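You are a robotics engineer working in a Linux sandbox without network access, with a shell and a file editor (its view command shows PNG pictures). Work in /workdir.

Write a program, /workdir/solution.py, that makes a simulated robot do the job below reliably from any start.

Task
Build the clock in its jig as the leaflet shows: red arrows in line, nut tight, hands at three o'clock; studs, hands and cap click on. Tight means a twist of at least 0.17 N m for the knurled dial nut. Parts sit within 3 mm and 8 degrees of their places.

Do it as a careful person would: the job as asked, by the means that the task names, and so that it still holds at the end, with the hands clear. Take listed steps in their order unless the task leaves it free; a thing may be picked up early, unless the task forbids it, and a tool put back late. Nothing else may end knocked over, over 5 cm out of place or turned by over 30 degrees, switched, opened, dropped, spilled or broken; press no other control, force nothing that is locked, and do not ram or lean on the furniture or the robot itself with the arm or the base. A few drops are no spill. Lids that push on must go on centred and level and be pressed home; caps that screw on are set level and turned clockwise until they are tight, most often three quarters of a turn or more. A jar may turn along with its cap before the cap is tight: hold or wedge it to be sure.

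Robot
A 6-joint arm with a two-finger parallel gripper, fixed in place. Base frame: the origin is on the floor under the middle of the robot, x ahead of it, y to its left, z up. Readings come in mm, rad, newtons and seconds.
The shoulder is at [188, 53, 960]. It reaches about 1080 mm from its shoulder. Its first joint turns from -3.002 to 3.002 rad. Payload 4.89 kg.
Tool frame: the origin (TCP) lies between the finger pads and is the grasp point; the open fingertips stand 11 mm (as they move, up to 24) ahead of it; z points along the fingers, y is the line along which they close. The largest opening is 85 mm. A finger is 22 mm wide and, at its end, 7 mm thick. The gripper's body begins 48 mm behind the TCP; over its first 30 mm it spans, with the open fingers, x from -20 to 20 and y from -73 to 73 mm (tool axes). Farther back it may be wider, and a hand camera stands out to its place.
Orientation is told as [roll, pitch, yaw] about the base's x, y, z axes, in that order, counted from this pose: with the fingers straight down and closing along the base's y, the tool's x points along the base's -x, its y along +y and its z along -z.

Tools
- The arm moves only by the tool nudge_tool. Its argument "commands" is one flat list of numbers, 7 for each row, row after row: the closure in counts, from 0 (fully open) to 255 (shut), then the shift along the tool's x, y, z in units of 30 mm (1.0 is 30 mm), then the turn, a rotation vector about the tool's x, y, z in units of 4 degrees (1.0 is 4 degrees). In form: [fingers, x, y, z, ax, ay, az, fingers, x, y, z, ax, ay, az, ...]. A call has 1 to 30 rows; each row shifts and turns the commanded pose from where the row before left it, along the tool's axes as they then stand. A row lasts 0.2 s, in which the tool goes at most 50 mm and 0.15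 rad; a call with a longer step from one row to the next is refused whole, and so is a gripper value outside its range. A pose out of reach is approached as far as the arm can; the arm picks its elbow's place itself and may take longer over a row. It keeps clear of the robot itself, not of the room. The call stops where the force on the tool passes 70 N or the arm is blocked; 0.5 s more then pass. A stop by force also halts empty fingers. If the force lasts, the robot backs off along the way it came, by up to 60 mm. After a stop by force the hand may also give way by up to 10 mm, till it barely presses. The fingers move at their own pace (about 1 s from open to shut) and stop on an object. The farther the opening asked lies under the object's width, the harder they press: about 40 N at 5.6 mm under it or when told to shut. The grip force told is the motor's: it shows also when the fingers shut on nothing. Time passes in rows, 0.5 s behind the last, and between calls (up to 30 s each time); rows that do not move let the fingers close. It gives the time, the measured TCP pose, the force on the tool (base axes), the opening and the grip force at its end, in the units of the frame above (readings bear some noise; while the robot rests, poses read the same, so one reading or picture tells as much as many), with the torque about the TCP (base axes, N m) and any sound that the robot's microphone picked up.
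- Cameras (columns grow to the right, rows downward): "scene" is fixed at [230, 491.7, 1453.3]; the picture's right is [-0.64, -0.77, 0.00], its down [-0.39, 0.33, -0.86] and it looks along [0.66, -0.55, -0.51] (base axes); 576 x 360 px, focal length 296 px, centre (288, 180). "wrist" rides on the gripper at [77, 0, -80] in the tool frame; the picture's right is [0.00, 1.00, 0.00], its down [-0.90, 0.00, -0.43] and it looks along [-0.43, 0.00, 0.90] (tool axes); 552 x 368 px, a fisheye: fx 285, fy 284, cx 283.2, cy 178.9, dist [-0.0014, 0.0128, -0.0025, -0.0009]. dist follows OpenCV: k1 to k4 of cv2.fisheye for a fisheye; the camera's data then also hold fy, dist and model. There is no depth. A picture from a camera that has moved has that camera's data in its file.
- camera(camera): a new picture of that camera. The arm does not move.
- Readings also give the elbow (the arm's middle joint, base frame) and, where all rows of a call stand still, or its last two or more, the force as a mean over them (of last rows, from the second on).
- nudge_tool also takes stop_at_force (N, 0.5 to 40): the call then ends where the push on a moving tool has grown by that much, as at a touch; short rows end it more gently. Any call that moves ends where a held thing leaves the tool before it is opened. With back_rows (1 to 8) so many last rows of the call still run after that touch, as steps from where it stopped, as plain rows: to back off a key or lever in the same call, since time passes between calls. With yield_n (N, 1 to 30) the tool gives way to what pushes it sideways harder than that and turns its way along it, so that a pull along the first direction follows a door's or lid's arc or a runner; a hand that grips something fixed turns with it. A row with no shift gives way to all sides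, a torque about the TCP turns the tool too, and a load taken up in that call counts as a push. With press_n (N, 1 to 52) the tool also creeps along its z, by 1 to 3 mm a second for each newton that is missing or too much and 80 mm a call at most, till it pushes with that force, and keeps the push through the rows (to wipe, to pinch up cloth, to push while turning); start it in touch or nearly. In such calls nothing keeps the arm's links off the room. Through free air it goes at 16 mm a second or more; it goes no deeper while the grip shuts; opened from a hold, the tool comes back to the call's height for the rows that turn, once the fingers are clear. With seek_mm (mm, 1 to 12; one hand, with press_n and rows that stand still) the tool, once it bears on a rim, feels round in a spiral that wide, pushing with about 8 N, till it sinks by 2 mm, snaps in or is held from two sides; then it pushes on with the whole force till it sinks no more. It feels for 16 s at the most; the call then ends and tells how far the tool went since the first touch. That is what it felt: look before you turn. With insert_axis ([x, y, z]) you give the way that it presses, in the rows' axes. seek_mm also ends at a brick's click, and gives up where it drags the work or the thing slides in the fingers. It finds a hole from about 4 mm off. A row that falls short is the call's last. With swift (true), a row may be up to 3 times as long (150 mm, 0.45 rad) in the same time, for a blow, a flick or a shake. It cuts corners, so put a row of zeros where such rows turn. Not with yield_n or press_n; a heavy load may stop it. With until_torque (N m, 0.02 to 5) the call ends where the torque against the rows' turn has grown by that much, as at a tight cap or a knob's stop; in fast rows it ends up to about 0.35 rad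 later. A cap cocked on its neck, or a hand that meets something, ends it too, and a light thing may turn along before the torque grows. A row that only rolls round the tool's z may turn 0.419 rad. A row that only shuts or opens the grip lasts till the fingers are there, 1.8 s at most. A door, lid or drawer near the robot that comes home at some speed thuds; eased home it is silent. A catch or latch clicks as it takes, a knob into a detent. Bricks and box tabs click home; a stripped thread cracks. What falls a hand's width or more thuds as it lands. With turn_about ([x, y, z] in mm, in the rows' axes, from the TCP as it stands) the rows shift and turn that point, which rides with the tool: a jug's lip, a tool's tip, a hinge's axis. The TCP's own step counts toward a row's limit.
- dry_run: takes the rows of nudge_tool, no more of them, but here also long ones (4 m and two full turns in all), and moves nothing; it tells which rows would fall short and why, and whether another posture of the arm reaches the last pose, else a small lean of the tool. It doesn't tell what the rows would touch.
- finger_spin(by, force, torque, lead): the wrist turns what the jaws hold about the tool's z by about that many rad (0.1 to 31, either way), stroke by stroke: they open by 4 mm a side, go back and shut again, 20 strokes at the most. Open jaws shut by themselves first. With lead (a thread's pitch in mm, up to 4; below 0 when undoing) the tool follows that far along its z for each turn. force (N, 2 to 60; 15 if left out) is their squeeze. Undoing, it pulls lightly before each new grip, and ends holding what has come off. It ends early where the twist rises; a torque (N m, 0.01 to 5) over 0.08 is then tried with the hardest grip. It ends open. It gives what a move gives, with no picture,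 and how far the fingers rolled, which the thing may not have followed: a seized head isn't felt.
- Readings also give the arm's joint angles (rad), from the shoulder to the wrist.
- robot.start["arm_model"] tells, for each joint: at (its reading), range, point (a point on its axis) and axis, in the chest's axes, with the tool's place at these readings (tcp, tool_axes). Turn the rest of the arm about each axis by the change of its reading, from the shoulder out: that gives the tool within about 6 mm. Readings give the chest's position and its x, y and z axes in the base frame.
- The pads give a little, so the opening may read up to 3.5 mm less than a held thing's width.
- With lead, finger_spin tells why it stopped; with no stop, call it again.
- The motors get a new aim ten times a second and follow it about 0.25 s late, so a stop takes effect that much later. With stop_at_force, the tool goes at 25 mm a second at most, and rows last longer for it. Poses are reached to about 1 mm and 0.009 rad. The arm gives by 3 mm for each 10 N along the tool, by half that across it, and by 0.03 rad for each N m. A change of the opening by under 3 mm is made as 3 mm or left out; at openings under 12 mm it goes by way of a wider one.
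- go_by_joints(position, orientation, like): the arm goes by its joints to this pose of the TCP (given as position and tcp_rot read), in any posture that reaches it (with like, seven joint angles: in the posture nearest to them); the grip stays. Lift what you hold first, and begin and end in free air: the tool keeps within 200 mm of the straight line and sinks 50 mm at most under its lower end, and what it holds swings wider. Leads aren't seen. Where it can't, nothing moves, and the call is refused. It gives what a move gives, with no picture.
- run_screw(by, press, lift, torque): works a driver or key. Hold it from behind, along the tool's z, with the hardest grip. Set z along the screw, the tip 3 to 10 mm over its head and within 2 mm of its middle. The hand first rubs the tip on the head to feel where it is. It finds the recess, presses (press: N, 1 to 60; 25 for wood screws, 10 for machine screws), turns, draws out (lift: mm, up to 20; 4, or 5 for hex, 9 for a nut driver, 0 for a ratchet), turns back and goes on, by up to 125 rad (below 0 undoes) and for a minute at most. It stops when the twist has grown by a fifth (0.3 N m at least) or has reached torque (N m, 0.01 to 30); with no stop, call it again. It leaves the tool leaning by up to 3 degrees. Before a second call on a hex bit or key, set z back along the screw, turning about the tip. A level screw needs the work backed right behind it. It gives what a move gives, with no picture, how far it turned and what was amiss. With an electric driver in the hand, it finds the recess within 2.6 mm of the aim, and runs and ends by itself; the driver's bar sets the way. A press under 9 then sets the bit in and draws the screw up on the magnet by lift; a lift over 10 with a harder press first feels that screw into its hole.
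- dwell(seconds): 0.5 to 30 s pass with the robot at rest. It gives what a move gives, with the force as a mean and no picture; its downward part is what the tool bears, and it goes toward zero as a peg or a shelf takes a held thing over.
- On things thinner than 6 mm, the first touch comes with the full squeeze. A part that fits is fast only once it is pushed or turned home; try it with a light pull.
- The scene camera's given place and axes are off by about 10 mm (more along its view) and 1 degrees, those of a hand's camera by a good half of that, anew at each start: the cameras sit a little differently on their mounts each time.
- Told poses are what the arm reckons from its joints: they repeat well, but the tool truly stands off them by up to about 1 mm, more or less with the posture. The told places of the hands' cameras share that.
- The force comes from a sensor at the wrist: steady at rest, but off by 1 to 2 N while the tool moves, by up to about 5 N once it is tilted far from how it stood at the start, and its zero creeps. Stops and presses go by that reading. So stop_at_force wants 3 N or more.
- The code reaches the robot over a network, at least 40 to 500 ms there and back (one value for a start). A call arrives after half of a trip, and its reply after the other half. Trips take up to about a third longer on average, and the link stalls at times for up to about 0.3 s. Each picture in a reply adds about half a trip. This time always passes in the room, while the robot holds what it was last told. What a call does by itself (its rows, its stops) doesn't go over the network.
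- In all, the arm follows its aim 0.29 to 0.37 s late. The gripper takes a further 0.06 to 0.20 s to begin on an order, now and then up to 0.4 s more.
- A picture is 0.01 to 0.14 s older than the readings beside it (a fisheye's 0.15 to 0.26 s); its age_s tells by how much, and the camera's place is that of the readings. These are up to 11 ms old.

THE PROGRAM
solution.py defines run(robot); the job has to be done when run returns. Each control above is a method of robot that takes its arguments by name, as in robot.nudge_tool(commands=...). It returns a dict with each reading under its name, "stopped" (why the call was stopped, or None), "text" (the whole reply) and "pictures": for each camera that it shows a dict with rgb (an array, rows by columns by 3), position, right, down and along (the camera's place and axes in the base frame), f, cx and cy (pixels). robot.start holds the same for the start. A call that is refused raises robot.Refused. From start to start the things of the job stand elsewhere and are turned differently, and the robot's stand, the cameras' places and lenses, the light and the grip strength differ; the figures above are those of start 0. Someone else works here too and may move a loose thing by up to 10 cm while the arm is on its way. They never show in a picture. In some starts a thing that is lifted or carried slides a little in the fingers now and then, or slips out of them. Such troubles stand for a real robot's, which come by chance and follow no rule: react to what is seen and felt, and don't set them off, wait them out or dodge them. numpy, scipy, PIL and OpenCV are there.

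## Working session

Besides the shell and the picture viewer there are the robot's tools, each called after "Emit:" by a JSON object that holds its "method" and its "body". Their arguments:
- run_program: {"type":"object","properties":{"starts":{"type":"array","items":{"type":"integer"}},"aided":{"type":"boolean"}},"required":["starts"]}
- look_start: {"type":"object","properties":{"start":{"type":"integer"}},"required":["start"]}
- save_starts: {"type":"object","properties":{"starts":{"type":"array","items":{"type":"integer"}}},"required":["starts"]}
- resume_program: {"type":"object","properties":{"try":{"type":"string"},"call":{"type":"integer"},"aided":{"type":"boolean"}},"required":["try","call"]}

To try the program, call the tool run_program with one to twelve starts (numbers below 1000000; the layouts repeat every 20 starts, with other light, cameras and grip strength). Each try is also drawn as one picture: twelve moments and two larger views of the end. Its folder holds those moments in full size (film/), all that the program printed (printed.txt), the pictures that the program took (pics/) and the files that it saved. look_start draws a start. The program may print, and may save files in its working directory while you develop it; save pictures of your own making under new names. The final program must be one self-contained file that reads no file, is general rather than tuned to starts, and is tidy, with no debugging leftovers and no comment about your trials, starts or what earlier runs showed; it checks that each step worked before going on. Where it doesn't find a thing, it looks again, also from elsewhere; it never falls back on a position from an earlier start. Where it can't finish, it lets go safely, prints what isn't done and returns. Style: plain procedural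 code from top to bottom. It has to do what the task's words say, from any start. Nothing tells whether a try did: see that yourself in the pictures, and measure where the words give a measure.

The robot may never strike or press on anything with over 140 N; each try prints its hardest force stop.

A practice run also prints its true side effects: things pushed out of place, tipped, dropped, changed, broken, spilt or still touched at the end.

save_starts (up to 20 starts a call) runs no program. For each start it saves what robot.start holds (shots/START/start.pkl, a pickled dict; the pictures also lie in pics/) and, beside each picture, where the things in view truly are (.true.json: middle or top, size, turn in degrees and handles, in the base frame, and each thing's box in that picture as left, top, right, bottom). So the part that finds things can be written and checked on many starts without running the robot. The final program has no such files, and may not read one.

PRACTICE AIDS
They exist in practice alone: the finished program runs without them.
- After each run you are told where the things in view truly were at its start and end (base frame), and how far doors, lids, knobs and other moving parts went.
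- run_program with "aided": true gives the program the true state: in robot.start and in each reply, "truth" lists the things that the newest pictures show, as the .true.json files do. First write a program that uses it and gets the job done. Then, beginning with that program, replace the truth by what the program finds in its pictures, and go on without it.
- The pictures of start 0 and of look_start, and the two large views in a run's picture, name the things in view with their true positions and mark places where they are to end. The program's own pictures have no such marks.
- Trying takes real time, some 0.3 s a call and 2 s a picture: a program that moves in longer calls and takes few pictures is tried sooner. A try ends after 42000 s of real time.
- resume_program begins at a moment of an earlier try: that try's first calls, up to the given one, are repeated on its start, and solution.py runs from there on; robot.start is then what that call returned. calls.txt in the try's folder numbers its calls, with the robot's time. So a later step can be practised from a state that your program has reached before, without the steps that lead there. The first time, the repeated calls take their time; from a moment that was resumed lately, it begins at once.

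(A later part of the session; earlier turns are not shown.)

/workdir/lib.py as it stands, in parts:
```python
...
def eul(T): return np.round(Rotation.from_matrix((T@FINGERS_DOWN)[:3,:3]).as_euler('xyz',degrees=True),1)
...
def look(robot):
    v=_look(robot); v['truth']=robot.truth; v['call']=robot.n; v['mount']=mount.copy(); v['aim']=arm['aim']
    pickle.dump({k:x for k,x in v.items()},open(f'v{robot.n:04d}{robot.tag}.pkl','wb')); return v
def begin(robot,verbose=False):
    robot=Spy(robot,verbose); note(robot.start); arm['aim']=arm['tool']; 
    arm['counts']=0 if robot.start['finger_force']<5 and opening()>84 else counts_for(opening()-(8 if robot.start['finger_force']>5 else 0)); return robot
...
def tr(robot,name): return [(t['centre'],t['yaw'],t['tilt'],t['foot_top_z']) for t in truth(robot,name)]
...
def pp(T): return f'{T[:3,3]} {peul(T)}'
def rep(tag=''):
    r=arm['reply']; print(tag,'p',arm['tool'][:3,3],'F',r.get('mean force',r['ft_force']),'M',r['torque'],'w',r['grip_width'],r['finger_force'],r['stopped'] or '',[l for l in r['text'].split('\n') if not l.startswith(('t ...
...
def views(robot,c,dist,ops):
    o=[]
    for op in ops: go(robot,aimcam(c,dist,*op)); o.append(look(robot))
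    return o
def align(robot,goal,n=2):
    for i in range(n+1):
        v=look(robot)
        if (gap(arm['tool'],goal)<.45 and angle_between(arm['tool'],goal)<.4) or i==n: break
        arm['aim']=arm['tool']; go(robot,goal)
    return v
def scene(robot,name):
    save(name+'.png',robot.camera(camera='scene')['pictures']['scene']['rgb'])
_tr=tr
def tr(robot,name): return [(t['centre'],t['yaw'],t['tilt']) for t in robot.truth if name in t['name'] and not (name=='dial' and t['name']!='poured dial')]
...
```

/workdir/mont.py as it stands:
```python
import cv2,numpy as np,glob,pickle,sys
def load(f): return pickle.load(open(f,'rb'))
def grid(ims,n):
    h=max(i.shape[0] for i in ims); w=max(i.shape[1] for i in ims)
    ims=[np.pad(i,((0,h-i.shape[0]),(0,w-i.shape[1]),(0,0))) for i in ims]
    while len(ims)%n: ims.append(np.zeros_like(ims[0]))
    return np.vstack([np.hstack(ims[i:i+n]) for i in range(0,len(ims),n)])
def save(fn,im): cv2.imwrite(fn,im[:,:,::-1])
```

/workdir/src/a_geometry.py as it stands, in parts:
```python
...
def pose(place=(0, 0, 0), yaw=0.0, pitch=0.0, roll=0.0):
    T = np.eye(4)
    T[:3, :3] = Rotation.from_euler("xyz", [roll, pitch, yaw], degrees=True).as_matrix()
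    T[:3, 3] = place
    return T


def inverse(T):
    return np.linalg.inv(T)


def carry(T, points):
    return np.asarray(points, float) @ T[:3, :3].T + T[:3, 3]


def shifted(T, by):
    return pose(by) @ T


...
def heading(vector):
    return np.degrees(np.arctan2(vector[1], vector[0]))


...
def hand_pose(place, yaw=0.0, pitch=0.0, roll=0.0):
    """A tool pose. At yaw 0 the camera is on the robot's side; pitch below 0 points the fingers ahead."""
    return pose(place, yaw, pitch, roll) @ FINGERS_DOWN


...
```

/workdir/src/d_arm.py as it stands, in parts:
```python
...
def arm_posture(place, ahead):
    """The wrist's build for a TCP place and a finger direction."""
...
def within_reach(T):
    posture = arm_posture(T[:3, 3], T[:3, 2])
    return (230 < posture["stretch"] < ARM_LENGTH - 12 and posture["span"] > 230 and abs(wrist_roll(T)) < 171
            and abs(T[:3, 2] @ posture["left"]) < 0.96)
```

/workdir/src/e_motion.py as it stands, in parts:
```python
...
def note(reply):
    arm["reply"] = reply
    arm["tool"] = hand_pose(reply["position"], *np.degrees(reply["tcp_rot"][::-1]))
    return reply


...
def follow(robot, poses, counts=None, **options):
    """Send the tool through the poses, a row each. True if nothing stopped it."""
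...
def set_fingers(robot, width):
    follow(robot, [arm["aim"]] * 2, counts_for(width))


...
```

Emit:
{"method": "resume_program", "body": {"try": "012_start50", "call": 138, "aided": true}}

```text
start 50: the program ran to its end; ended at 219 s after 40 calls; force stops 0; side effects: none; picture: runs/013_start50/film.png
truly, at the start (base frame, mm): clock movement middle [474.0, -530.0, 768.0], turned -70.0 degrees; clock hanger middle [639.0, -280.0, 745.0], turned -37.0 degrees; poured dial middle [481.0, 37.0, 771.0], turned -34.0 degrees; knurled dial nut middle [429.0, -182.0, 744.0], turned 78.0 degrees; twelve stud middle [424.0, -325.0, 747.0], turned -114.0 degrees; hour stud middle [648.0, -558.0, 747.0], turned 123.0 degrees; hour stud middle [709.0, -396.0, 747.0], turned -50.0 degrees; hour stud middle [414.0, -379.0, 747.0], turned 147.0 degrees; short hour hand middle [610.0, -418.0, 759.0], turned -87.0 degrees; long minute hand middle [622.0, -494.0, 759.0], turned -87.0 degrees; centre cap middle [506.0, -356.0, 745.0], turned -109.0 degrees; dial rest middle [481.0, 37.0, 754.0], turned -59.0 degrees; clock leaflet middle [848.0, -54.0, 873.0], turned -100.0 degrees
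truly, at the end (base frame, mm): clock movement middle [560.0, -150.0, 776.0], turned -90.0 degrees; poured dial middle [560.0, -150.0, 771.0], turned -90.0 degrees; knurled dial nut middle [429.0, -182.0, 744.0], turned 78.0 degrees; twelve stud middle [424.0, -325.0, 747.0], turned -114.0 degrees; hour stud middle [648.0, -558.0, 747.0], turned 123.0 degrees; hour stud middle [709.0, -396.0, 747.0], turned -50.0 degrees; hour stud middle [414.0, -379.0, 747.0], turned 147.0 degrees; short hour hand middle [610.0, -418.0, 759.0], turned -87.0 degrees; long minute hand middle [622.0, -494.0, 759.0], turned -87.0 degrees; centre cap middle [506.0, -356.0, 745.0], turned -109.0 degrees; dial rest middle [481.0, 38.0, 754.0], turned -59.0 degrees; clock leaflet middle [848.0, -54.0, 873.0], turned -100.0 degrees; clock parts board middle [600.0, -425.0, 753.0], turned -87.0 degrees
[ 558.44 -154.04  810.37] [ 6.8 -2.7 -0.6] 0.8465305914353912
above p [591.02 -63.73 823.92] F [9.26, -2.94, -1.97] M [0.03, 0.27, -1.31] w 6.0 37.4  
[([559.0, -151.0, 813.0], -90.0, 7)] [-0.01 -0.12 42.09] [ 6.6 -2.4 -0.3]
down p [591.1 -63.1 804.1] F [9.9, -2.3, -2.0] M [0.04, 0.27, -1.33] w 6.0 36.9  
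[([559.0, -150.0, 794.0], -90.0, 7)] [ 0.14  0.4  22.6 ] [ 6.6 -2.4 -0.3] [([560.0, -150.0, 776.0], -90.0, 0)]
down p [590.7 -63.2 795.5] F [10.8, -2.5, -1.9] M [0.01, 0.26, -1.13] w 6.0 37.7  
[([559.0, -150.0, 785.0], -90.0, 7)] [ 0.1   0.68 13.64] [ 6.5 -2.4 -0.2] [([559.0, -150.0, 776.0], -90.0, 0)]
open [([560.0, -150.0, 780.0], -90.0, 9)]
0.25 p [590.81 -63.04 791.36] F [8.63, -2.87, -1.2] M [0.05, 0.34, -1.18] w 17.2 1.1  
[([560.0, -150.0, 777.0], -90.0, 6)]
0.5 p [591.01 -63.18 786.77] F [8.91, -1.64, -0.61] M [0.12, 0.45, -1.19] w 17.2 0.0  
[([560.0, -149.0, 774.0], -90.0, 4)]
0.75 p [590.82 -63.68 782.74] F [7.93, -1.75, -0.58] M [0.12, 0.48, -1.0] w 20.0 0.4  
[([560.0, -150.0, 771.0], -90.0, 1)]
1 p [590.73 -63.67 778.35] F [7.6, -2.14, -0.62] M [0.07, 0.56, -0.92] w 23.2 0.0  
[([560.0, -150.0, 771.0], -90.0, 0)]
dial [ 0.14  0.46 -0.87] [0.1 0.1 0.1] 0.8435350403340133 [([560.0, -150.0, 771.0], -90.0, 0)]
```

```bash
cd /workdir && d=$(ls -d runs/* | tail -1); echo $d; head -5 $d/printed.txt | cut -c1-250
```

```text
runs/013_start50
[ 558.44 -154.04  810.37] [ 6.8 -2.7 -0.6] 0.8465305914353912
above p [591.02 -63.73 823.92] F [9.26, -2.94, -1.97] M [0.03, 0.27, -1.31] w 6.0 37.4  
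[([559.0, -151.0, 813.0], -90.0, 7)] [-0.01 -0.12 42.09] [ 6.6 -2.4 -0.3]
down p [591.1 -63.1 804.1] F [9.9, -2.3, -2.0] M [0.04, 0.27, -1.33] w 6.0 36.9  
[([559.0, -150.0, 794.0], -90.0, 7)] [ 0.14  0.4  22.6 ] [ 6.6 -2.4 -0.3] [([560.0, -150.0, 776.0], -90.0, 0)]
```

```bash
cd /workdir
cat > solution.py <<'EOF'
import sys; sys.path.insert(0,'/workdir')
from lib import *
def run(robot):
    robot=begin(robot); mount[:]=np.load('/workdir/v/mount50.npy')[:6]
    S=pose((559.45,-149.9,774),-0.3); robot.tag='nut'
    N=pose((429,-182,740)); go(robot,hand_pose((450,-180,900)))
    N,q=fit(views(robot,N[:3,3],150,[(0,10),(-70,0)]),NUT,N,[2,2,.2,.1,.1,.1]); print('nut',pp(N),q)
    G=pose(N[:3,3])@hand_pose((0,0,25.5)); set_fingers(robot,36); go(robot,shifted(G,(0,0,40))); align(robot,shifted(G,(0,0,15))); go(robot,G,step=5,stop_at_force=4); look(robot); rep('down')
    set_fingers(robot,0); v=look(robot); rep('grip'); H=inverse(v['tool'])@N
    go(robot,shifted(G,(0,0,90))); v=look(robot); T,q=fit([v],NUT,v['tool']@H,[1,1,.3,1,1,.1]); H2=inverse(v['tool'])@T; print('held',pp(H),pp(H2),q)
    P=S@inverse(H2); go(robot,shifted(P,(0,0,60))); v=align(robot,shifted(P,(0,0,35))); print('above',pp(inverse(S)@v['tool']@H2))
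    go(robot,shifted(P,(0,0,-1)),step=3,stop_at_force=4); rep('down'); v=look(robot); print(pp(inverse(S)@v['tool']@H2),tr(robot,'nut'))
    follow(robot,[arm['aim']]*2,press_n=8,seek_mm=2); rep('seek'); v=look(robot); print(pp(inverse(S)@v['tool']@H2),tr(robot,'nut'))
    for i in range(3):
        note(robot.finger_spin(by=6.28,force=20,torque=.25,lead=1.0)); rep('spin'); v=look(robot); print(pp(inverse(S)@v['tool']@H2),tr(robot,'nut'),tr(robot,'dial'))
EOF
```

```text
(no output)
```

Emit:
{"method": "resume_program", "body": {"try": "013_start50", "call": 178, "aided": true}}

```text
start 50: the program ran to its end; ended at 350 s after 44 calls; force stops 0; side effects: none; picture: runs/014_start50/film.png
truly, at the start (base frame, mm): clock movement middle [474.0, -530.0, 768.0], turned -70.0 degrees; clock hanger middle [639.0, -280.0, 745.0], turned -37.0 degrees; poured dial middle [481.0, 37.0, 771.0], turned -34.0 degrees; knurled dial nut middle [429.0, -182.0, 744.0], turned 78.0 degrees; twelve stud middle [424.0, -325.0, 747.0], turned -114.0 degrees; hour stud middle [648.0, -558.0, 747.0], turned 123.0 degrees; hour stud middle [709.0, -396.0, 747.0], turned -50.0 degrees; hour stud middle [414.0, -379.0, 747.0], turned 147.0 degrees; short hour hand middle [610.0, -418.0, 759.0], turned -87.0 degrees; long minute hand middle [622.0, -494.0, 759.0], turned -87.0 degrees; centre cap middle [506.0, -356.0, 745.0], turned -109.0 degrees; dial rest middle [481.0, 37.0, 754.0], turned -59.0 degrees; clock leaflet middle [848.0, -54.0, 873.0], turned -100.0 degrees
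truly, at the end (base frame, mm): clock movement middle [560.0, -150.0, 776.0], turned -90.0 degrees; poured dial middle [560.0, -150.0, 771.0], turned -87.0 degrees; knurled dial nut middle [560.0, -150.0, 781.0], turned 83.0 degrees; twelve stud middle [424.0, -325.0, 747.0], turned -114.0 degrees; hour stud middle [648.0, -558.0, 747.0], turned 123.0 degrees; hour stud middle [414.0, -379.0, 747.0], turned 147.0 degrees; short hour hand middle [610.0, -418.0, 759.0], turned -87.0 degrees; long minute hand middle [622.0, -494.0, 759.0], turned -87.0 degrees; centre cap middle [506.0, -356.0, 745.0], turned -109.0 degrees; dial rest middle [481.0, 38.0, 754.0], turned -59.0 degrees; clock parts board middle [600.0, -425.0, 753.0], turned -87.0 degrees; clock leaflet middle [848.0, -54.0, 873.0], turned -100.0 degrees
nut [ 428.51 -181.91  740.13] [-0. -0.  0.] 0.7792920254074585
down p [ 428.49 -181.77  765.31] F [0.62, -0.89, -0.29] M [0.09, 0.11, 0.04] w 36.3 0.0  
grip p [ 428.51 -181.84  765.34] F [0.67, -0.93, -0.29] M [0.1, 0.05, 0.04] w 24.8 37.8  
held [ 0.05 -0.07 25.21] [-180.    -0.1  179.9] [ 0.01 -0.61 25.26] [-179.9   -0.6  179.9] 0.7343033710157999
above [ 0.42 -0.07 34.91] [-0.1 -0.  -0.2]
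down p [ 559.6 -149.   804.7] F [0.6, -0.9, 0.7] M [0.15, 0.07, 0.02] w 24.8 37.9 stopped in row 12: the force on the tool changed by as much as was asked; the commanded pose now lies on the row's line, as far along as the tool got ["stopped in row 12: the force on the tool changed by as much as was asked; the commanded pose now lies on the row's line, as far along as the tool got"]
[0.31 0.08 5.66] [ 0.   0.  -0.2] [([560.0, -149.0, 784.0], 77.0, 0), ([622.0, -494.0, 759.0], -87.0, 0)]
seek p [ 558.8 -149.8  805.1] F [0.43, -2.8, 7.77] M [0.23, 0.01, 0.0] w 24.8 37.5 stopped in row 2: it sank and bears again, or is held from two sides; the commanded pose is now the measured one ['the tool went since the first touch: [-0.8, -0.8, 0.2]', 'stopped in row 2: it sank and bears again, or is held from two sides; the commanded pose is now the measured one']
[-0.02 -0.87  5.73] [-0.2 -0.9 -0.2] [([559.0, -150.0, 784.0], 77.0, 0), ([622.0, -494.0, 759.0], -87.0, 0)]
spin p [ 558.8 -149.2  805.1] F [0.34, -0.59, -0.29] M [0.06, 0.02, 0.02] w 37.5 0.1  ['fingers rolled: 6.283', 'strokes: 3']
[0.05 0.66 6.08] [  0.1   1.9 180. ] [([560.0, -150.0, 783.0], 80.0, 0), ([622.0, -494.0, 759.0], -87.0, 0)] [([559.0, -150.0, 771.0], -87.0, 0)]
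spin p [ 558.4 -150.   805.5] F [0.59, -0.27, -0.47] M [0.03, 0.06, 0.02] w 37.5 0.1  ['fingers rolled: 6.283', 'strokes: 3']
[-0.57 -0.32  6.13] [  0.2   1.6 179.9] [([560.0, -150.0, 782.0], 81.0, 0), ([622.0, -494.0, 759.0], -87.0, 0)] [([559.0, -151.0, 771.0], -87.0, 0)]
spin p [ 558.7 -149.6  805.6] F [-0.03, -1.33, 0.35] M [0.17, 0.0, 0.0] w 37.5 0.1  ['fingers rolled: 6.283', 'strokes: 3']
[-0.24  0.13  6.52] [   0.2    1.5 -179.6] [([560.0, -150.0, 781.0], 83.0, 0), ([622.0, -494.0, 759.0], -87.0, 0)] [([560.0, -150.0, 771.0], -87.0, 0)]
```

```bash
cd /workdir && d=$(ls -d runs/* | tail -1); echo $d; head -9 $d/printed.txt | cut -c1-550
```

```text
runs/014_start50
nut [ 428.51 -181.91  740.13] [-0. -0.  0.] 0.7792920254074585
down p [ 428.49 -181.77  765.31] F [0.62, -0.89, -0.29] M [0.09, 0.11, 0.04] w 36.3 0.0  
grip p [ 428.51 -181.84  765.34] F [0.67, -0.93, -0.29] M [0.1, 0.05, 0.04] w 24.8 37.8  
held [ 0.05 -0.07 25.21] [-180.    -0.1  179.9] [ 0.01 -0.61 25.26] [-179.9   -0.6  179.9] 0.7343033710157999
above [ 0.42 -0.07 34.91] [-0.1 -0.  -0.2]
down p [ 559.6 -149.   804.7] F [0.6, -0.9, 0.7] M [0.15, 0.07, 0.02] w 24.8 37.9 stopped in row 12: the force on the tool changed by as much as was asked; the commanded pose now lies on the row's line, as far along as the tool got ["stopped in row 12: the force on the tool changed by as much as was asked; the commanded pose now lies on the row's line, as far along as the tool got"]
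[0.31 0.08 5.66] [ 0.   0.  -0.2] [([560.0, -149.0, 784.0], 77.0, 0), ([622.0, -494.0, 759.0], -87.0, 0)]
seek p [ 558.8 -149.8  805.1] F [0.43, -2.8, 7.77] M [0.23, 0.01, 0.0] w 24.8 37.5 stopped in row 2: it sank and bears again, or is held from two sides; the commanded pose is now the measured one ['the tool went since the first touch: [-0.8, -0.8, 0.2]', 'stopped in row 2: it sank and bears again, or is held from two sides; the commanded pose is now the measured one']
[-0.02 -0.87  5.73] [-0.2 -0.9 -0.2] [([559.0, -150.0, 784.0], 77.0, 0), ([622.0, -494.0, 759.0], -87.0, 0)]
```

```bash
cd /workdir && cat > hist.py <<'EOF'
import sys,glob,pickle
for f in sorted(glob.glob(sys.argv[1]+'/v*.pkl')):
    v=pickle.load(open(f,'rb')); print(f.split('/')[-1],[(t['centre'],t['yaw'],t['tilt']) for t in v['truth'] if any(n in t['name'] for n in sys.argv[2:])])
EOF
python3 hist.py runs/014_start50 'poured' movement | tail -8
cat >> lib.py <<'EOF'
def rep(tag=''):
    r=arm['reply']; print(tag,'p',arm['tool'][:3,3],'F',r.get('mean force',r['ft_force']),'M',r['torque'],'w',r['grip_width'],r['finger_force'],[l.split('; the commanded')[0].replace('the force on the tool changed by as much as was asked','FORCE') for l in r['text'].split('\n') if not l.startswith(('time','position','tcp_rot','ft_force','torque','grip_width','finger_force','joint','elbow','chest','mean force'))] or '')
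EOF
cat > solution.py <<'EOF'
import sys; sys.path.insert(0,'/workdir')
from lib import *
def run(robot):
    robot=begin(robot); mount[:]=np.load('/workdir/v/mount50.npy')[:6]
    S=pose((559.45,-149.9,774),-0.3); robot.tag='nut'
    print(eul(arm['tool']),robot.start['joint angles'])
    align(robot,hand_pose((559.3,-149.9,774+25.5),eul(arm['tool'])[2]))
    for i in range(4):
        r=note(robot.finger_spin(by=6.28,force=20,torque=.25,lead=1.0)); rep('spin'); v=look(robot); print(tr(robot,'dial nut'),tr(robot,'dial'),tr(robot,'movement'))
        if i==2: print({k:x for k,x in r.items() if k not in('text','truth','pictures')})
EOF
```

```text
v0023nut.pkl [([560.0, -150.0, 776.0], -90.0, 0), ([560.0, -150.0, 771.0], -90.0, 0)]
v0026nut.pkl [([560.0, -150.0, 776.0], -90.0, 0), ([560.0, -150.0, 771.0], -90.0, 0)]
v0029nut.pkl [([560.0, -150.0, 776.0], -90.0, 0), ([560.0, -150.0, 771.0], -90.0, 0)]
v0032nut.pkl [([560.0, -149.0, 777.0], -90.0, 0), ([560.0, -150.0, 771.0], -90.0, 0)]
v0035nut.pkl [([559.0, -150.0, 777.0], -90.0, 0), ([559.0, -151.0, 771.0], -87.0, 0)]
v0038nut.pkl [([560.0, -150.0, 776.0], -90.0, 0), ([559.0, -150.0, 771.0], -87.0, 0)]
v0041nut.pkl [([560.0, -150.0, 776.0], -90.0, 0), ([559.0, -151.0, 771.0], -87.0, 0)]
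v0044nut.pkl [([560.0, -150.0, 776.0], -90.0, 0), ([560.0, -150.0, 771.0], -87.0, 0)]
```

Emit:
{"method": "resume_program", "body": {"try": "014_start50", "call": 222, "aided": true}}

```text
start 50: the program ran to its end; ended at 469 s after 20 calls; force stops 0; side effects: none; picture: runs/015_start50/film.png
truly, at the start (base frame, mm): clock movement middle [474.0, -530.0, 768.0], turned -70.0 degrees; clock hanger middle [639.0, -280.0, 745.0], turned -37.0 degrees; poured dial middle [481.0, 37.0, 771.0], turned -34.0 degrees; knurled dial nut middle [429.0, -182.0, 744.0], turned 78.0 degrees; twelve stud middle [424.0, -325.0, 747.0], turned -114.0 degrees; hour stud middle [648.0, -558.0, 747.0], turned 123.0 degrees; hour stud middle [709.0, -396.0, 747.0], turned -50.0 degrees; hour stud middle [414.0, -379.0, 747.0], turned 147.0 degrees; short hour hand middle [610.0, -418.0, 759.0], turned -87.0 degrees; long minute hand middle [622.0, -494.0, 759.0], turned -87.0 degrees; centre cap middle [506.0, -356.0, 745.0], turned -109.0 degrees; dial rest middle [481.0, 37.0, 754.0], turned -59.0 degrees; clock leaflet middle [848.0, -54.0, 873.0], turned -100.0 degrees
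truly, at the end (base frame, mm): clock movement middle [560.0, -150.0, 776.0], turned -89.0 degrees; poured dial middle [560.0, -150.0, 771.0], turned -88.0 degrees; knurled dial nut middle [560.0, -150.0, 778.0], turned 70.0 degrees; twelve stud middle [424.0, -325.0, 747.0], turned -114.0 degrees; hour stud middle [648.0, -558.0, 747.0], turned 123.0 degrees; hour stud middle [414.0, -379.0, 747.0], turned 147.0 degrees; short hour hand middle [610.0, -418.0, 759.0], turned -87.0 degrees; long minute hand middle [622.0, -494.0, 759.0], turned -87.0 degrees; centre cap middle [506.0, -356.0, 745.0], turned -109.0 degrees; dial rest middle [481.0, 38.0, 754.0], turned -59.0 degrees; clock parts board middle [600.0, -425.0, 753.0], turned -87.0 degrees; clock leaflet middle [848.0, -54.0, 873.0], turned -100.0 degrees
[  0.    0.9 180. ] [-0.555, 0.38, 0.0, 2.096, 2.491, 1.564, 2.587]
spin p [ 559.9 -149.3  798.5] F [-0.01, -1.28, 1.01] M [0.1, -0.03, 0.01] w 37.5 0.1 ['fingers rolled: 6.283', 'strokes: 3']
[([560.0, -150.0, 780.0], 85.0, 0)] [([560.0, -150.0, 771.0], -88.0, 0)] [([560.0, -150.0, 776.0], -90.0, 0)]
spin p [ 559.8 -149.5  798. ] F [0.88, -0.32, -1.01] M [0.02, 0.11, 0.02] w 36.3 0.1 ['fingers rolled: 6.283', 'strokes: 3']
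[([560.0, -150.0, 779.0], 87.0, 0)] [([560.0, -150.0, 771.0], -89.0, 0)] [([560.0, -150.0, 776.0], -90.0, 0)]
spin p [ 559.7 -149.7  797.3] F [0.25, -0.55, 0.13] M [0.0, 0.07, 0.01] w 37.5 0.1 ['fingers rolled: 6.283', 'strokes: 3']
[([560.0, -150.0, 778.0], 88.0, 0)] [([560.0, -150.0, 771.0], -90.0, 0)] [([560.0, -150.0, 776.0], -91.0, 0)]
{'stopped': None, 'time': 445.1, 'position': [559.7, -149.7, 797.3], 'tcp_rot': [-0.005, 0.003, -3.128], 'ft_force': [0.6, -0.1, -0.1], 'mean force': [0.25, -0.55, 0.13], 'torque': [0.0, 0.07, 0.01], 'grip_width': 37.5, 'finger_force': 0.1, 'joint angles': [-0.553, 0.401, 0.0, 2.089, 2.491, 1.566, 2.574], 'elbow': [205.0, -81.0, 1351.1], 'chest position': [0.1, -0.1, 960.0], 'chest axes': [[1.0, 0.0, 0.0], [0.0, 1.0, 0.0], [0.0, 0.0, 1.0]], 'fingers rolled': 6.283, 'strokes': 3}
spin p [ 559.9 -149.8  797.5] F [0.32, -0.62, -0.86] M [0.07, 0.09, 0.0] w 37.5 0.2 ['fingers rolled: 0.175', 'strokes: 2', 'stopped: the twist at the wrist rose to the torque asked for']
[([560.0, -150.0, 778.0], 70.0, 0)] [([560.0, -150.0, 771.0], -88.0, 0)] [([560.0, -150.0, 776.0], -89.0, 0)]
```

```bash
cd /workdir && d=$(ls -d runs/* | tail -1); echo $d; head -5 $d/printed.txt | cut -c1-550
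```

```text
runs/015_start50
[  0.    0.9 180. ] [-0.555, 0.38, 0.0, 2.096, 2.491, 1.564, 2.587]
spin p [ 559.9 -149.3  798.5] F [-0.01, -1.28, 1.01] M [0.1, -0.03, 0.01] w 37.5 0.1 ['fingers rolled: 6.283', 'strokes: 3']
[([560.0, -150.0, 780.0], 85.0, 0)] [([560.0, -150.0, 771.0], -88.0, 0)] [([560.0, -150.0, 776.0], -90.0, 0)]
spin p [ 559.8 -149.5  798. ] F [0.88, -0.32, -1.01] M [0.02, 0.11, 0.02] w 36.3 0.1 ['fingers rolled: 6.283', 'strokes: 3']
[([560.0, -150.0, 779.0], 87.0, 0)] [([560.0, -150.0, 771.0], -89.0, 0)] [([560.0, -150.0, 776.0], -90.0, 0)]
```

```bash
cd /workdir
cat > solution.py <<'EOF'
import sys; sys.path.insert(0,'/workdir')
from lib import *
def run(robot):
    robot=begin(robot); mount[:]=np.load('/workdir/v/mount50.npy')[:6]
    go(robot,shifted(arm['aim'],(0,0,90))); set_fingers(robot,85)
    D=pose((559.45,-149.9,768),2); robot.tag='dial'
    D,q=fit(views(robot,D[:3,3],190,[(-70,0),(0,10),(70,0)]),DIAL,D,[2,2,1,.3,.3,4]); print('dial',pp(D),q,tr(robot,'dial'))
    for name,c,yaw,k in [('twelve',(424,-325,747),-114,0),('hour stud',(414,-379,747),147,1)]:
        robot.tag='stud'; T=pose(c,yaw,90)@pose((0,0,-3)); set_fingers(robot,30); go(robot,hand_pose((*c[:2],900),yaw+180))
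        T,q=fit(views(robot,c,140,[(yaw+180,10,0,0),(yaw+90,0,0,0)]),STUD,T,[2,2,.3,1,1,5]); T=pose(T[:3,3],heading(T[:3,2]),90); print('stud',T[:3,3],heading(T[:3,2]),q)
        p=np.radians(18); zt=np.array([np.cos(p),0,-np.sin(p)]); xt=np.array([np.sin(p),0,np.cos(p)])
        G=np.eye(4); G[:3,:3]=np.c_[xt,np.cross(zt,xt),zt]; G[:3,3]=(6.3-24*zt[0]-11*xt[0],0,-.5-24*zt[2]+11*xt[2])
        A=T@G; set_fingers(robot,24); go(robot,shifted(A,(0,0,50))); align(robot,shifted(A,(0,0,18))); go(robot,shifted(A,(0,0,-3)),step=3,stop_at_force=3.5); rep('down'); v=look(robot); print(pp(inverse(A)@v['tool']))
        set_fingers(robot,0); v=look(robot); rep('grip'); H=inverse(v['tool'])@T
        go(robot,shifted(A,(0,0,130))); v=look(robot); T,q=fit([v],STUD,v['tool']@H,[1,1,.3,1,1,1]); H2=inverse(v['tool'])@T; print('held',H[:3,3],H[:3,2],H2[:3,3],H2[:3,2],q,tr(robot,name))
        hole=carry(D,STUD_HOLES[k]+[0,0,6]); S=pose(hole,-105); P=S@inverse(H2); print(within_reach(P),arm_posture(P[:3,3],P[:3,2])['bend'])
        go(robot,shifted(P,(0,0,110))); go(robot,shifted(P,(0,0,40))); v=align(robot,shifted(P,(0,0,11))); T,q=fit([v],STUD,v['tool']@H2,[.5,.5,.5,1,1,1]);print('above',pp(inverse(S)@v['tool']@H2),pp(inverse(S)@T),tr(robot,name))
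        go(robot,shifted(P,(0,0,-1)),step=2,stop_at_force=5); rep('down'); v=look(robot); print(pp(inverse(S)@v['tool']@H2),tr(robot,name))
        if (inverse(S)@v['tool']@H2)[2,3]>3.5:
            follow(robot,[arm['aim']]*2,press_n=8,seek_mm=2,insert_axis=list(-arm['aim'][2,:3])); rep('seek'); v=look(robot); print(pp(inverse(S)@v['tool']@H2),tr(robot,name))
        set_fingers(robot,24); go(robot,shifted(arm['aim'],(0,0,30)),step=10); look(robot); print('released',tr(robot,name)); go(robot,shifted(arm['aim'],(0,0,80)))
        set_fingers(robot,0); Q=hand_pose(hole+[0,0,12+24],0); go(robot,shifted(Q,(0,0,60))); align(robot,shifted(Q,(0,0,10)))
        go(robot,shifted(Q,(0,0,-2)),step=2,stop_at_force=4); rep('touch'); 
        for F in (15,30,48):
            follow(robot,[arm['aim']]*6,press_n=F); rep(F); look(robot); print(tr(robot,name),arm['tool'][2,3]-Q[2,3])
        go(robot,shifted(Q,(0,0,80)))
EOF
```

```text
(no output)
```

Emit:
{"method": "resume_program", "body": {"try": "015_start50", "call": 242, "aided": true}}

```text
start 50: the program ran to its end; ended at 632 s after 138 calls; force stops 0; side effects: none; picture: runs/016_start50/film.png
truly, at the start (base frame, mm): clock movement middle [474.0, -530.0, 768.0], turned -70.0 degrees; clock hanger middle [639.0, -280.0, 745.0], turned -37.0 degrees; poured dial middle [481.0, 37.0, 771.0], turned -34.0 degrees; knurled dial nut middle [429.0, -182.0, 744.0], turned 78.0 degrees; twelve stud middle [424.0, -325.0, 747.0], turned -114.0 degrees; hour stud middle [648.0, -558.0, 747.0], turned 123.0 degrees; hour stud middle [709.0, -396.0, 747.0], turned -50.0 degrees; hour stud middle [414.0, -379.0, 747.0], turned 147.0 degrees; short hour hand middle [610.0, -418.0, 759.0],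 turned -87.0 degrees; long minute hand middle [622.0, -494.0, 759.0], turned -87.0 degrees; centre cap middle [506.0, -356.0, 745.0], turned -109.0 degrees; dial rest middle [481.0, 37.0, 754.0], turned -59.0 degrees; clock leaflet middle [848.0, -54.0, 873.0], turned -100.0 degrees
truly, at the end (base frame, mm): clock movement middle [560.0, -150.0, 776.0], turned -90.0 degrees; poured dial middle [560.0, -150.0, 771.0], turned -89.0 degrees; knurled dial nut middle [560.0, -150.0, 778.0], turned 69.0 degrees; twelve stud middle [630.0, -148.0, 777.0], turned 75.0 degrees; hour stud middle [648.0, -558.0, 747.0], turned 123.0 degrees; hour stud middle [709.0, -396.0, 747.0], turned -50.0 degrees; hour stud middle [534.0, -208.0, 781.0], turned 70.0 degrees; short hour hand middle [610.0, -418.0, 759.0], turned -87.0 degrees; long minute hand middle [622.0, -494.0, 759.0], turned -87.0 degrees; centre cap middle [506.0, -356.0, 745.0], turned -109.0 degrees; clock parts board middle [600.0, -425.0, 753.0], turned -87.0 degrees; dial rest middle [481.0, 38.0, 754.0], turned -59.0 degrees; clock leaflet middle [848.0, -54.0, 873.0], turned -100.0 degrees
 p [ 629.7 -148.5  809.2] F [-5.49, 2.46, 27.15] M [0.2, 0.21, 0.02] w 0.0 28.2 ['heard: snap']
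[([630.0, -148.0, 777.0], 75.0, 2)] -0.4602177111950141
48 p [ 629.8 -148.6  809.1] F [-9.65, 4.47, 45.34] M [0.21, 0.32, 0.03] w 0.0 27.7 
[([630.0, -148.0, 777.0], 75.0, 2)] -0.6282295441337737
stud [ 417.2  -380.53  747.08] 146.52640781210076 0.5276116787631124
down p [ 401.9 -370.5  765.7] F [0.3, -1.9, 1.2] M [0.28, 0.11, 0.07] w 23.9 0.1 ['stopped in row 7: FORCE']
[ 0.35 -0.34  0.94] [-0.   0.1  0.3]
grip p [ 402.45 -371.31  766.31] F [0.21, -2.25, 1.69] M [0.2, 0.13, 0.06] w 14.0 37.1 
held [-10.64   0.49  23.64] [ 0.95 -0.   -0.31] [-11.88  -0.58  23.89] [ 0.95 -0.01 -0.3 ] 0.5684256240579478 [([648.0, -558.0, 747.0], 123.0, 90), ([709.0, -396.0, 747.0], -50.0, 90), ([415.0, -379.0, 878.0], -129.0, 90)]
True [529.01  40.97 884.32]
above [ 0.2  -0.19 12.33] [ 0.3  0.  -0.3] [ 0.27 -0.19 12.39] [ 0.3  0.1 -0.3] [([648.0, -558.0, 747.0], 123.0, 90), ([709.0, -396.0, 747.0], -50.0, 90), ([561.0, -220.0, 790.0], 73.0, 1)]
down p [ 566.7 -201.3  802.2] F [11.7, -5.4, 1.1] M [0.18, 0.45, -1.21] w 14.0 37.3 ['stopped in row 3: FORCE']
[ 0.19  0.5  10.69] [ 0.2 -0.1 -0.5] [([648.0, -558.0, 747.0], 123.0, 90), ([709.0, -396.0, 747.0], -50.0, 90), ([562.0, -220.0, 789.0], 73.0, 1)]
seek p [ 569.6 -201.3  796.8] F [12.36, -4.03, 5.5] M [0.07, 0.51, -1.18] w 14.0 37.7 ['the tool went since the first touch: [2.9, -0.4, -5.3]', 'stopped in row 2: it sank and bears again, or is held from two sides']
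[-0.41  3.9   4.72] [0.1 1.  1.5] [([648.0, -558.0, 747.0], 123.0, 90), ([709.0, -396.0, 747.0], -50.0, 90), ([565.0, -220.0, 783.0], 74.0, 1)]
released [([648.0, -558.0, 747.0], 123.0, 90), ([709.0, -396.0, 747.0], -50.0, 90), ([534.0, -208.0, 781.0], 70.0, 90)]
touch p [ 561.4 -220.   807.4] F [0.4, -0.2, 0.6] M [0.02, 0.06, 0.01] w 0.0 29.9 
15 p [ 561.4 -219.9  796.9] F [-2.01, 0.82, 10.51] M [0.17, 0.08, 0.0] w 0.0 27.4 
[([648.0, -558.0, 747.0], 123.0, 90), ([709.0, -396.0, 747.0], -50.0, 90), ([534.0, -208.0, 781.0], 70.0, 90)] -12.387354792815586
30 p [ 561.3 -219.9  796.9] F [-5.82, 3.73, 28.36] M [0.22, 0.18, 0.02] w 0.0 28.1 
[([648.0, -558.0, 747.0], 123.0, 90), ([709.0, -396.0, 747.0], -50.0, 90), ([534.0, -208.0, 781.0], 70.0, 90)] -12.46895301250413
48 p [ 561.3 -219.9  796.9] F [-9.2, 6.46, 45.72] M [0.3, 0.31, -0.01] w 0.0 27.8 
[([648.0, -558.0, 747.0], 123.0, 90), ([709.0, -396.0, 747.0], -50.0, 90), ([534.0, -208.0, 781.0], 70.0, 90)] -12.64200594423869
```

```bash
cd /workdir && d=$(ls -d runs/* | tail -1); echo $d; head -24 $d/printed.txt | cut -c1-300
```

```text
runs/016_start50
dial [ 559.74 -150.06  767.82] [0.1 0.  1.5] 0.826683187232877 [([560.0, -150.0, 771.0], -88.0, 0)]
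stud [ 425.81 -321.77  747.21] -114.29316408554845 0.5479603641909316
down p [ 419.  -337.5  765.9] F [-1.1, -1.6, 0.4] M [0.16, -0.17, -0.01] w 24.4 0.1 ['stopped in row 7: FORCE']
[0.29 0.01 1.6 ] [-0.1  0.2 -0.2]
grip p [ 418.89 -337.52  765.86] F [-0.19, -1.31, 1.3] M [0.12, -0.14, 0.0] w 14.0 37.9 
held [-10.68   0.09  23.02] [ 0.95  0.   -0.31] [-11.19  -0.2   23.11] [ 0.95  0.   -0.3 ] 0.44545109194993376 [([424.0, -325.0, 878.0], -110.0, 90)]
True [610.09  98.22 917.13]
above [ 0.02  0.22 10.52] [-0.2  0.4  0.1] [ 0.15  0.08 10.71] [0.2 0.8 0.1] [([630.0, -148.0, 788.0], 75.0, 1)]
down p [ 635.  -129.3  792.6] F [8.1, -1.8, 0.1] M [-0.01, 0.49, -1.03] w 14.0 37.8 ['stopped in row 6: FORCE']
[-0.24  0.4   1.43] [-0.2  0.4  0.1] [([630.0, -148.0, 779.0], 75.0, 1)]
released [([630.0, -148.0, 779.0], 75.0, 0)]
touch p [ 629.5 -148.7  810.8] F [0.8, -0.5, 1.5] M [0.07, 0.1, 0.02] w 0.0 30.7 ['stopped in row 6: FORCE']
15 p [ 630.  -148.8  810.3] F [-1.31, 0.71, 12.79] M [0.13, 0.15, 0.02] w 0.0 27.8 
[([630.0, -148.0, 778.0], 75.0, 2)] 0.7188745478324563
30 p [ 629.7 -148.5  809.2] F [-5.49, 2.46, 27.15] M [0.2, 0.21, 0.02] w 0.0 28.2 ['heard: snap']
[([630.0, -148.0, 777.0], 75.0, 2)] -0.4602177111950141
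48 p [ 629.8 -148.6  809.1] F [-9.65, 4.47, 45.34] M [0.21, 0.32, 0.03] w 0.0 27.7 
[([630.0, -148.0, 777.0], 75.0, 2)] -0.6282295441337737
stud [ 417.2  -380.53  747.08] 146.52640781210076 0.5276116787631124
down p [ 401.9 -370.5  765.7] F [0.3, -1.9, 1.2] M [0.28, 0.11, 0.07] w 23.9 0.1 ['stopped in row 7: FORCE']
[ 0.35 -0.34  0.94] [-0.   0.1  0.3]
grip p [ 402.45 -371.31  766.31] F [0.21, -2.25, 1.69] M [0.2, 0.13, 0.06] w 14.0 37.1 
held [-10.64   0.49  23.64] [ 0.95 -0.   -0.31] [-11.88  -0.58  23.89] [ 0.95 -0.01 -0.3 ] 0.5684256240579478 [([648.0, -558.0, 747.0], 123.0, 90), ([709.0, -396.0, 747.0], -50.0, 90), ([415.0, -379.0, 878.0], -129.0, 90)]
True [529.01  40.97 884.32]
```

```bash
cd /workdir
cat > solution.py <<'EOF'
import sys; sys.path.insert(0,'/workdir')
from lib import *
def run(robot):
    robot=begin(robot); mount[:]=np.load('/workdir/v/mount50.npy')[:6]; arm['counts']=255
    go(robot,shifted(arm['aim'],(0,0,30))); set_fingers(robot,85); arm['aim']=arm['tool']
    D=pose((559.45,-149.9,768),1); robot.tag='dial'
    vs=views(robot,D[:3,3],190,[(-70,0),(0,10),(70,0)])
    D,q=fit(vs,DIAL,D,[2,2,1,.3,.3,4]); print('dial',pp(D),q,tr(robot,'dial'))
    for name,sh,T,z,yaw,wd in [('short hour',HOUR_HAND,pose((609.08,-399.47,756),-87.4),786,-90,7.5),('minute',MINUTE_HAND,pose((595.65,-495.18,756),2.3),793,0,5),('cap',CAP,pose((506,-355.75,740),0),800,0,0)]:
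        robot.tag=name[:3]; set_fingers(robot,30); y0=heading(T[:3,0]); go(robot,hand_pose((*T[:2,3],900),y0))
        T,q=fit(views(robot,T[:3,3],150,[(y0,10,0,0),(y0-60,0,0,0)]),sh,T,[2,2,.3,.1,.1,3]); print(name,pp(T),q)
        A=T@hand_pose((0,0,25.5)); set_fingers(robot,23); go(robot,shifted(A,(0,0,50))); align(robot,shifted(A,(0,0,15))); go(robot,A,step=3,stop_at_force=3.5); v=look(robot); rep('down'); 
        set_fingers(robot,0); v=look(robot); rep('grip'); H=inverse(v['tool'])@T
        go(robot,shifted(A,(0,0,12)),step=3); rep('pull'); go(robot,shifted(A,(0,0,100))); v=look(robot); T,q=fit([v],sh,v['tool']@H,[1,1,.3,1,1,1]); H2=inverse(v['tool'])@T; print('held',pp(H),pp(H2),q,tr(robot,name))
        S=pose((*D[:2,3],z),heading(D[:3,0])+yaw); P=S@inverse(H2)
        go(robot,shifted(P,(0,0,60))); v=align(robot,shifted(P,(0,0,809-z)));print('above',pp(inverse(S)@v['tool']@H2))
        go(robot,shifted(P,(0,0,-1)),step=2,stop_at_force=5); rep('down'); v=look(robot); print(pp(inverse(S)@v['tool']@H2),tr(robot,name))
        if (inverse(S)@v['tool']@H2)[2,3]>4:
            follow(robot,[arm['aim']]*2,press_n=8,seek_mm=2); rep('seek'); v=look(robot); print(pp(inverse(S)@v['tool']@H2),tr(robot,name))
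        for F in (15,30,45):
            follow(robot,[arm['aim']]*6,press_n=F); rep(F); v=look(robot); print(pp(inverse(S)@v['tool']@H2),tr(robot,name),tr(robot,'movement'))
            if 'heard' in open('log.txt').read()[-500:]: break
        set_fingers(robot,23); go(robot,shifted(arm['aim'],(0,0,60)),step=10); look(robot); print('released',tr(robot,name))
EOF
```

```text
(no output)
```

Emit:
{"method": "resume_program", "body": {"try": "016_start50", "call": 380, "aided": true}}

```text
start 50: the program ran to its end; ended at 804 s after 155 calls; force stops 0; side effects: none; picture: runs/017_start50/film.png
truly, at the start (base frame, mm): clock movement middle [474.0, -530.0, 768.0], turned -70.0 degrees; clock hanger middle [639.0, -280.0, 745.0], turned -37.0 degrees; poured dial middle [481.0, 37.0, 771.0], turned -34.0 degrees; knurled dial nut middle [429.0, -182.0, 744.0], turned 78.0 degrees; twelve stud middle [424.0, -325.0, 747.0], turned -114.0 degrees; hour stud middle [648.0, -558.0, 747.0], turned 123.0 degrees; hour stud middle [709.0, -396.0, 747.0], turned -50.0 degrees; hour stud middle [414.0, -379.0, 747.0], turned 147.0 degrees; short hour hand middle [610.0, -418.0, 759.0], turned -87.0 degrees; long minute hand middle [622.0, -494.0, 759.0], turned -87.0 degrees; centre cap middle [506.0, -356.0, 745.0], turned -109.0 degrees; dial rest middle [481.0, 37.0, 754.0], turned -59.0 degrees; clock leaflet middle [848.0, -54.0, 873.0], turned -100.0 degrees
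truly, at the end (base frame, mm): poured dial middle [560.0, -150.0, 771.0], turned -89.0 degrees; knurled dial nut middle [560.0, -150.0, 778.0], turned 69.0 degrees; twelve stud middle [630.0, -149.0, 777.0], turned 75.0 degrees; hour stud middle [648.0, -558.0, 747.0], turned 123.0 degrees; hour stud middle [709.0, -396.0, 747.0], turned -50.0 degrees; hour stud middle [534.0, -208.0, 781.0], turned 70.0 degrees; short hour hand middle [560.0, -169.0, 789.0], turned -89.0 degrees; long minute hand middle [587.0, -149.0, 796.0], turned -89.0 degrees; centre cap middle [560.0, -150.0, 805.0], turned -108.0 degrees; dial rest middle [481.0, 38.0, 754.0], turned -59.0 degrees; clock leaflet middle [848.0, -54.0, 873.0], turned -100.0 degrees; clock parts board middle [600.0, -425.0, 753.0], turned -87.0 degrees
']
[0.77 0.56 5.64] [-0.1 -0.2 -0. ] [([561.0, -169.0, 795.0], -89.0, 0)]
seek p [ 559.5 -149.3  811. ] F [-0.25, -0.39, 6.8] M [0.17, 0.05, 0.0] w 12.9 38.3 ['the tool went since the first touch: [-0.7, 0.4, -6.3]', 'heard: snap', 'stopped in row 2: it sank and bears again, or is held from two sides']
[ 0.42 -0.24 -0.83] [ 0.1 -0.1  0. ] [([560.0, -168.0, 789.0], -89.0, 0)]
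15 p [ 559.5 -149.4  811. ] F [-2.85, 0.53, 14.18] M [0.21, 0.11, 0.01] w 12.9 38.2 
[ 0.36 -0.13 -0.9 ] [ 0.1 -0.1  0. ] [([560.0, -168.0, 789.0], -89.0, 0)] [([560.0, -150.0, 776.0], -90.0, 0)]
released [([560.0, -168.0, 789.0], -89.0, 0)]
minute [ 595.48 -495.16  756.14] [-0.   0.   2.2] 0.6817658842353463
down p [ 595.85 -494.94  781.65] F [-0.01, -0.62, 0.74] M [0.1, -0.02, 0.01] w 23.2 0.1 
grip p [ 595.85 -494.87  781.96] F [0.41, -0.55, 1.02] M [0.06, 0.09, 0.0] w 12.9 37.6 
pull p [ 596.  -494.5  793.5] F [0.2, -0.8, 0.4] M [0.08, 0.02, 0.0] w 12.9 38.1 
held [ 0.37 -0.32 25.82] [ 179.9    0.  -179.6] [ 0.14 -0.4  25.79] [ 179.9   -0.4 -179.5] 0.7078895421462725 [([622.0, -494.0, 859.0], -88.0, 0)]
above [ 0.4  -0.24 15.59] [0.1 0.1 0.1]
down p [ 560.  -149.1  819.4] F [0.8, -0.4, 1.2] M [0.03, 0.11, 0.0] w 12.9 37.3 ['stopped in row 9: FORCE']
[ 0.25 -0.03  0.61] [0.1 0.  0.2] [([586.0, -149.0, 797.0], -89.0, 0)]
15 p [ 559.9 -149.4  818.2] F [-1.54, 0.36, 12.36] M [0.2, 0.18, 0.0] w 12.9 37.6 ['heard: snap']
[ 0.22 -0.1  -0.71] [0.1 0.1 0.2] [([586.0, -149.0, 796.0], -89.0, 0)] [([560.0, -150.0, 776.0], -90.0, 0)]
released [([586.0, -149.0, 796.0], -89.0, 0)]
cap [ 506.02 -356.01  740.15] [-0.  -0.  -0.2] 0.7118576001090645
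down p [ 506.18 -356.86  765.13] F [-0.29, -0.23, 0.31] M [-0.01, -0.04, 0.01] w 23.2 0.1 
grip p [ 506.17 -356.84  765.12] F [-0.23, -0.19, 0.37] M [-0.01, -0.07, 0.02] w 12.9 37.8 
pull p [ 506.3 -356.5  777.2] F [-0.4, -0.5, -0.3] M [0.06, -0.05, 0.0] w 12.9 37.8 
held [ 0.28  0.78 24.97] [179.9  -0.3 180. ] [-0.1  -0.53 25.01] [-179.9   -0.1 -180. ] 0.694883091420204 [([506.0, -357.0, 846.0], -108.0, 0)]
above [ 0.36 -0.83  8.48] [-0.   0.1 -0.3]
down p [ 559.7 -149.5  826. ] F [-0.3, -1.2, 0.9] M [0.17, -0.05, 0.01] w 12.9 38.0 ['stopped in row 5: FORCE']
[ 0.21 -0.81  0.95] [-0.   0.1 -0.3] [([560.0, -150.0, 806.0], -108.0, 0)]
15 p [ 560.  -149.2  825. ] F [-3.04, 0.34, 13.35] M [0.25, 0.03, 0.01] w 12.9 37.3 ['heard: snap']
[ 0.62 -0.52 -0.27] [-0.   0.1 -0.3] [([560.0, -150.0, 805.0], -108.0, 0)] []
released [([560.0, -150.0, 805.0], -108.0, 0)]
```

```bash
cd /workdir && d=$(ls -d runs/* | tail -1); echo $d; head -c 4000 $d/printed.txt | cut -c1-300
```

```text
runs/017_start50
dial [ 559.41 -149.72  767.79] [0.1 0.1 0.5] 0.8116360030885112 [([560.0, -150.0, 771.0], -89.0, 0)]
short hour [ 608.55 -399.46  756.08] [  0.    0.  -87.7] 0.6246641278652431
down p [ 608.91 -399.4   781.9 ] F [0.66, -0.39, 1.1] M [0.04, 0.08, 0.02] w 23.7 0.0 
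grip p [ 608.96 -399.6   782.09] F [0.7, -0.69, 0.93] M [0.08, 0.09, 0.01] w 12.9 37.5 
pull p [ 608.9 -399.3  793.6] F [1.3, -0.3, 0.2] M [0.03, 0.18, 0.01] w 12.9 37.6 
held [ 0.1  -0.35 26.01] [-179.9    0.1  179.7] [-0.49 -0.38 25.96] [-179.9   -0.2 -179.9] 0.5366026359654016 [([610.0, -418.0, 859.0], -88.0, 0)]
above [ 0.36  0.38 23.83] [-0.1 -0.2 -0. ]
down p [ 560.4 -149.6  817.6] F [1.4, -1.2, 0.0] M [0.16, 0.19, 0.01] w 12.9 37.7 ['stopped in row 11: FORCE']
[0.77 0.56 5.64] [-0.1 -0.2 -0. ] [([561.0, -169.0, 795.0], -89.0, 0)]
seek p [ 559.5 -149.3  811. ] F [-0.25, -0.39, 6.8] M [0.17, 0.05, 0.0] w 12.9 38.3 ['the tool went since the first touch: [-0.7, 0.4, -6.3]', 'heard: snap', 'stopped in row 2: it sank and bears again, or is held from two sides']
[ 0.42 -0.24 -0.83] [ 0.1 -0.1  0. ] [([560.0, -168.0, 789.0], -89.0, 0)]
15 p [ 559.5 -149.4  811. ] F [-2.85, 0.53, 14.18] M [0.21, 0.11, 0.01] w 12.9 38.2 
[ 0.36 -0.13 -0.9 ] [ 0.1 -0.1  0. ] [([560.0, -168.0, 789.0], -89.0, 0)] [([560.0, -150.0, 776.0], -90.0, 0)]
released [([560.0, -168.0, 789.0], -89.0, 0)]
minute [ 595.48 -495.16  756.14] [-0.   0.   2.2] 0.6817658842353463
down p [ 595.85 -494.94  781.65] F [-0.01, -0.62, 0.74] M [0.1, -0.02, 0.01] w 23.2 0.1 
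grip p [ 595.85 -494.87  781.96] F [0.41, -0.55, 1.02] M [0.06, 0.09, 0.0] w 12.9 37.6 
pull p [ 596.  -494.5  793.5] F [0.2, -0.8, 0.4] M [0.08, 0.02, 0.0] w 12.9 38.1 
held [ 0.37 -0.32 25.82] [ 179.9    0.  -179.6] [ 0.14 -0.4  25.79] [ 179.9   -0.4 -179.5] 0.7078895421462725 [([622.0, -494.0, 859.0], -88.0, 0)]
above [ 0.4  -0.24 15.59] [0.1 0.1 0.1]
down p [ 560.  -149.1  819.4] F [0.8, -0.4, 1.2] M [0.03, 0.11, 0.0] w 12.9 37.3 ['stopped in row 9: FORCE']
[ 0.25 -0.03  0.61] [0.1 0.  0.2] [([586.0, -149.0, 797.0], -89.0, 0)]
15 p [ 559.9 -149.4  818.2] F [-1.54, 0.36, 12.36] M [0.2, 0.18, 0.0] w 12.9 37.6 ['heard: snap']
[ 0.22 -0.1  -0.71] [0.1 0.1 0.2] [([586.0, -149.0, 796.0], -89.0, 0)] [([560.0, -150.0, 776.0], -90.0, 0)]
released [([586.0, -149.0, 796.0], -89.0, 0)]
cap [ 506.02 -356.01  740.15] [-0.  -0.  -0.2] 0.7118576001090645
down p [ 506.18 -356.86  765.13] F [-0.29, -0.23, 0.31] M [-0.01, -0.04, 0.01] w 23.2 0.1 
grip p [ 506.17 -356.84  765.12] F [-0.23, -0.19, 0.37] M [-0.01, -0.07, 0.02] w 12.9 37.8 
pull p [ 506.3 -356.5  777.2] F [-0.4, -0.5, -0.3] M [0.06, -0.05, 0.0] w 12.9 37.8 
held [ 0.28  0.78 24.97] [179.9  -0.3 180. ] [-0.1  -0.53 25.01] [-179.9   -0.1 -180. ] 0.694883091420204 [([506.0, -357.0, 846.0], -108.0, 0)]
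above [ 0.36 -0.83  8.48] [-0.   0.1 -0.3]
down p [ 559.7 -149.5  826. ] F [-0.3, -1.2, 0.9] M [0.17, -0.05, 0.01] w 12.9 38.0 ['stopped in row 5: FORCE']
[ 0.21 -0.81  0.95] [-0.   0.1 -0.3] [([560.0, -150.0, 806.0], -108.0, 0)]
15 p [ 560.  -149.2  825. ] F [-3.04, 0.34, 13.35] M [0.25, 0.03, 0.01] w 12.9 37.3 ['heard: snap']
[ 0.62 -0.52 -0.27] [-0.   0.1 -0.3] [([560.0, -150.0, 805.0], -108.0, 0)] []
released [([560.0, -150.0, 805.0], -108.0, 0)]
```

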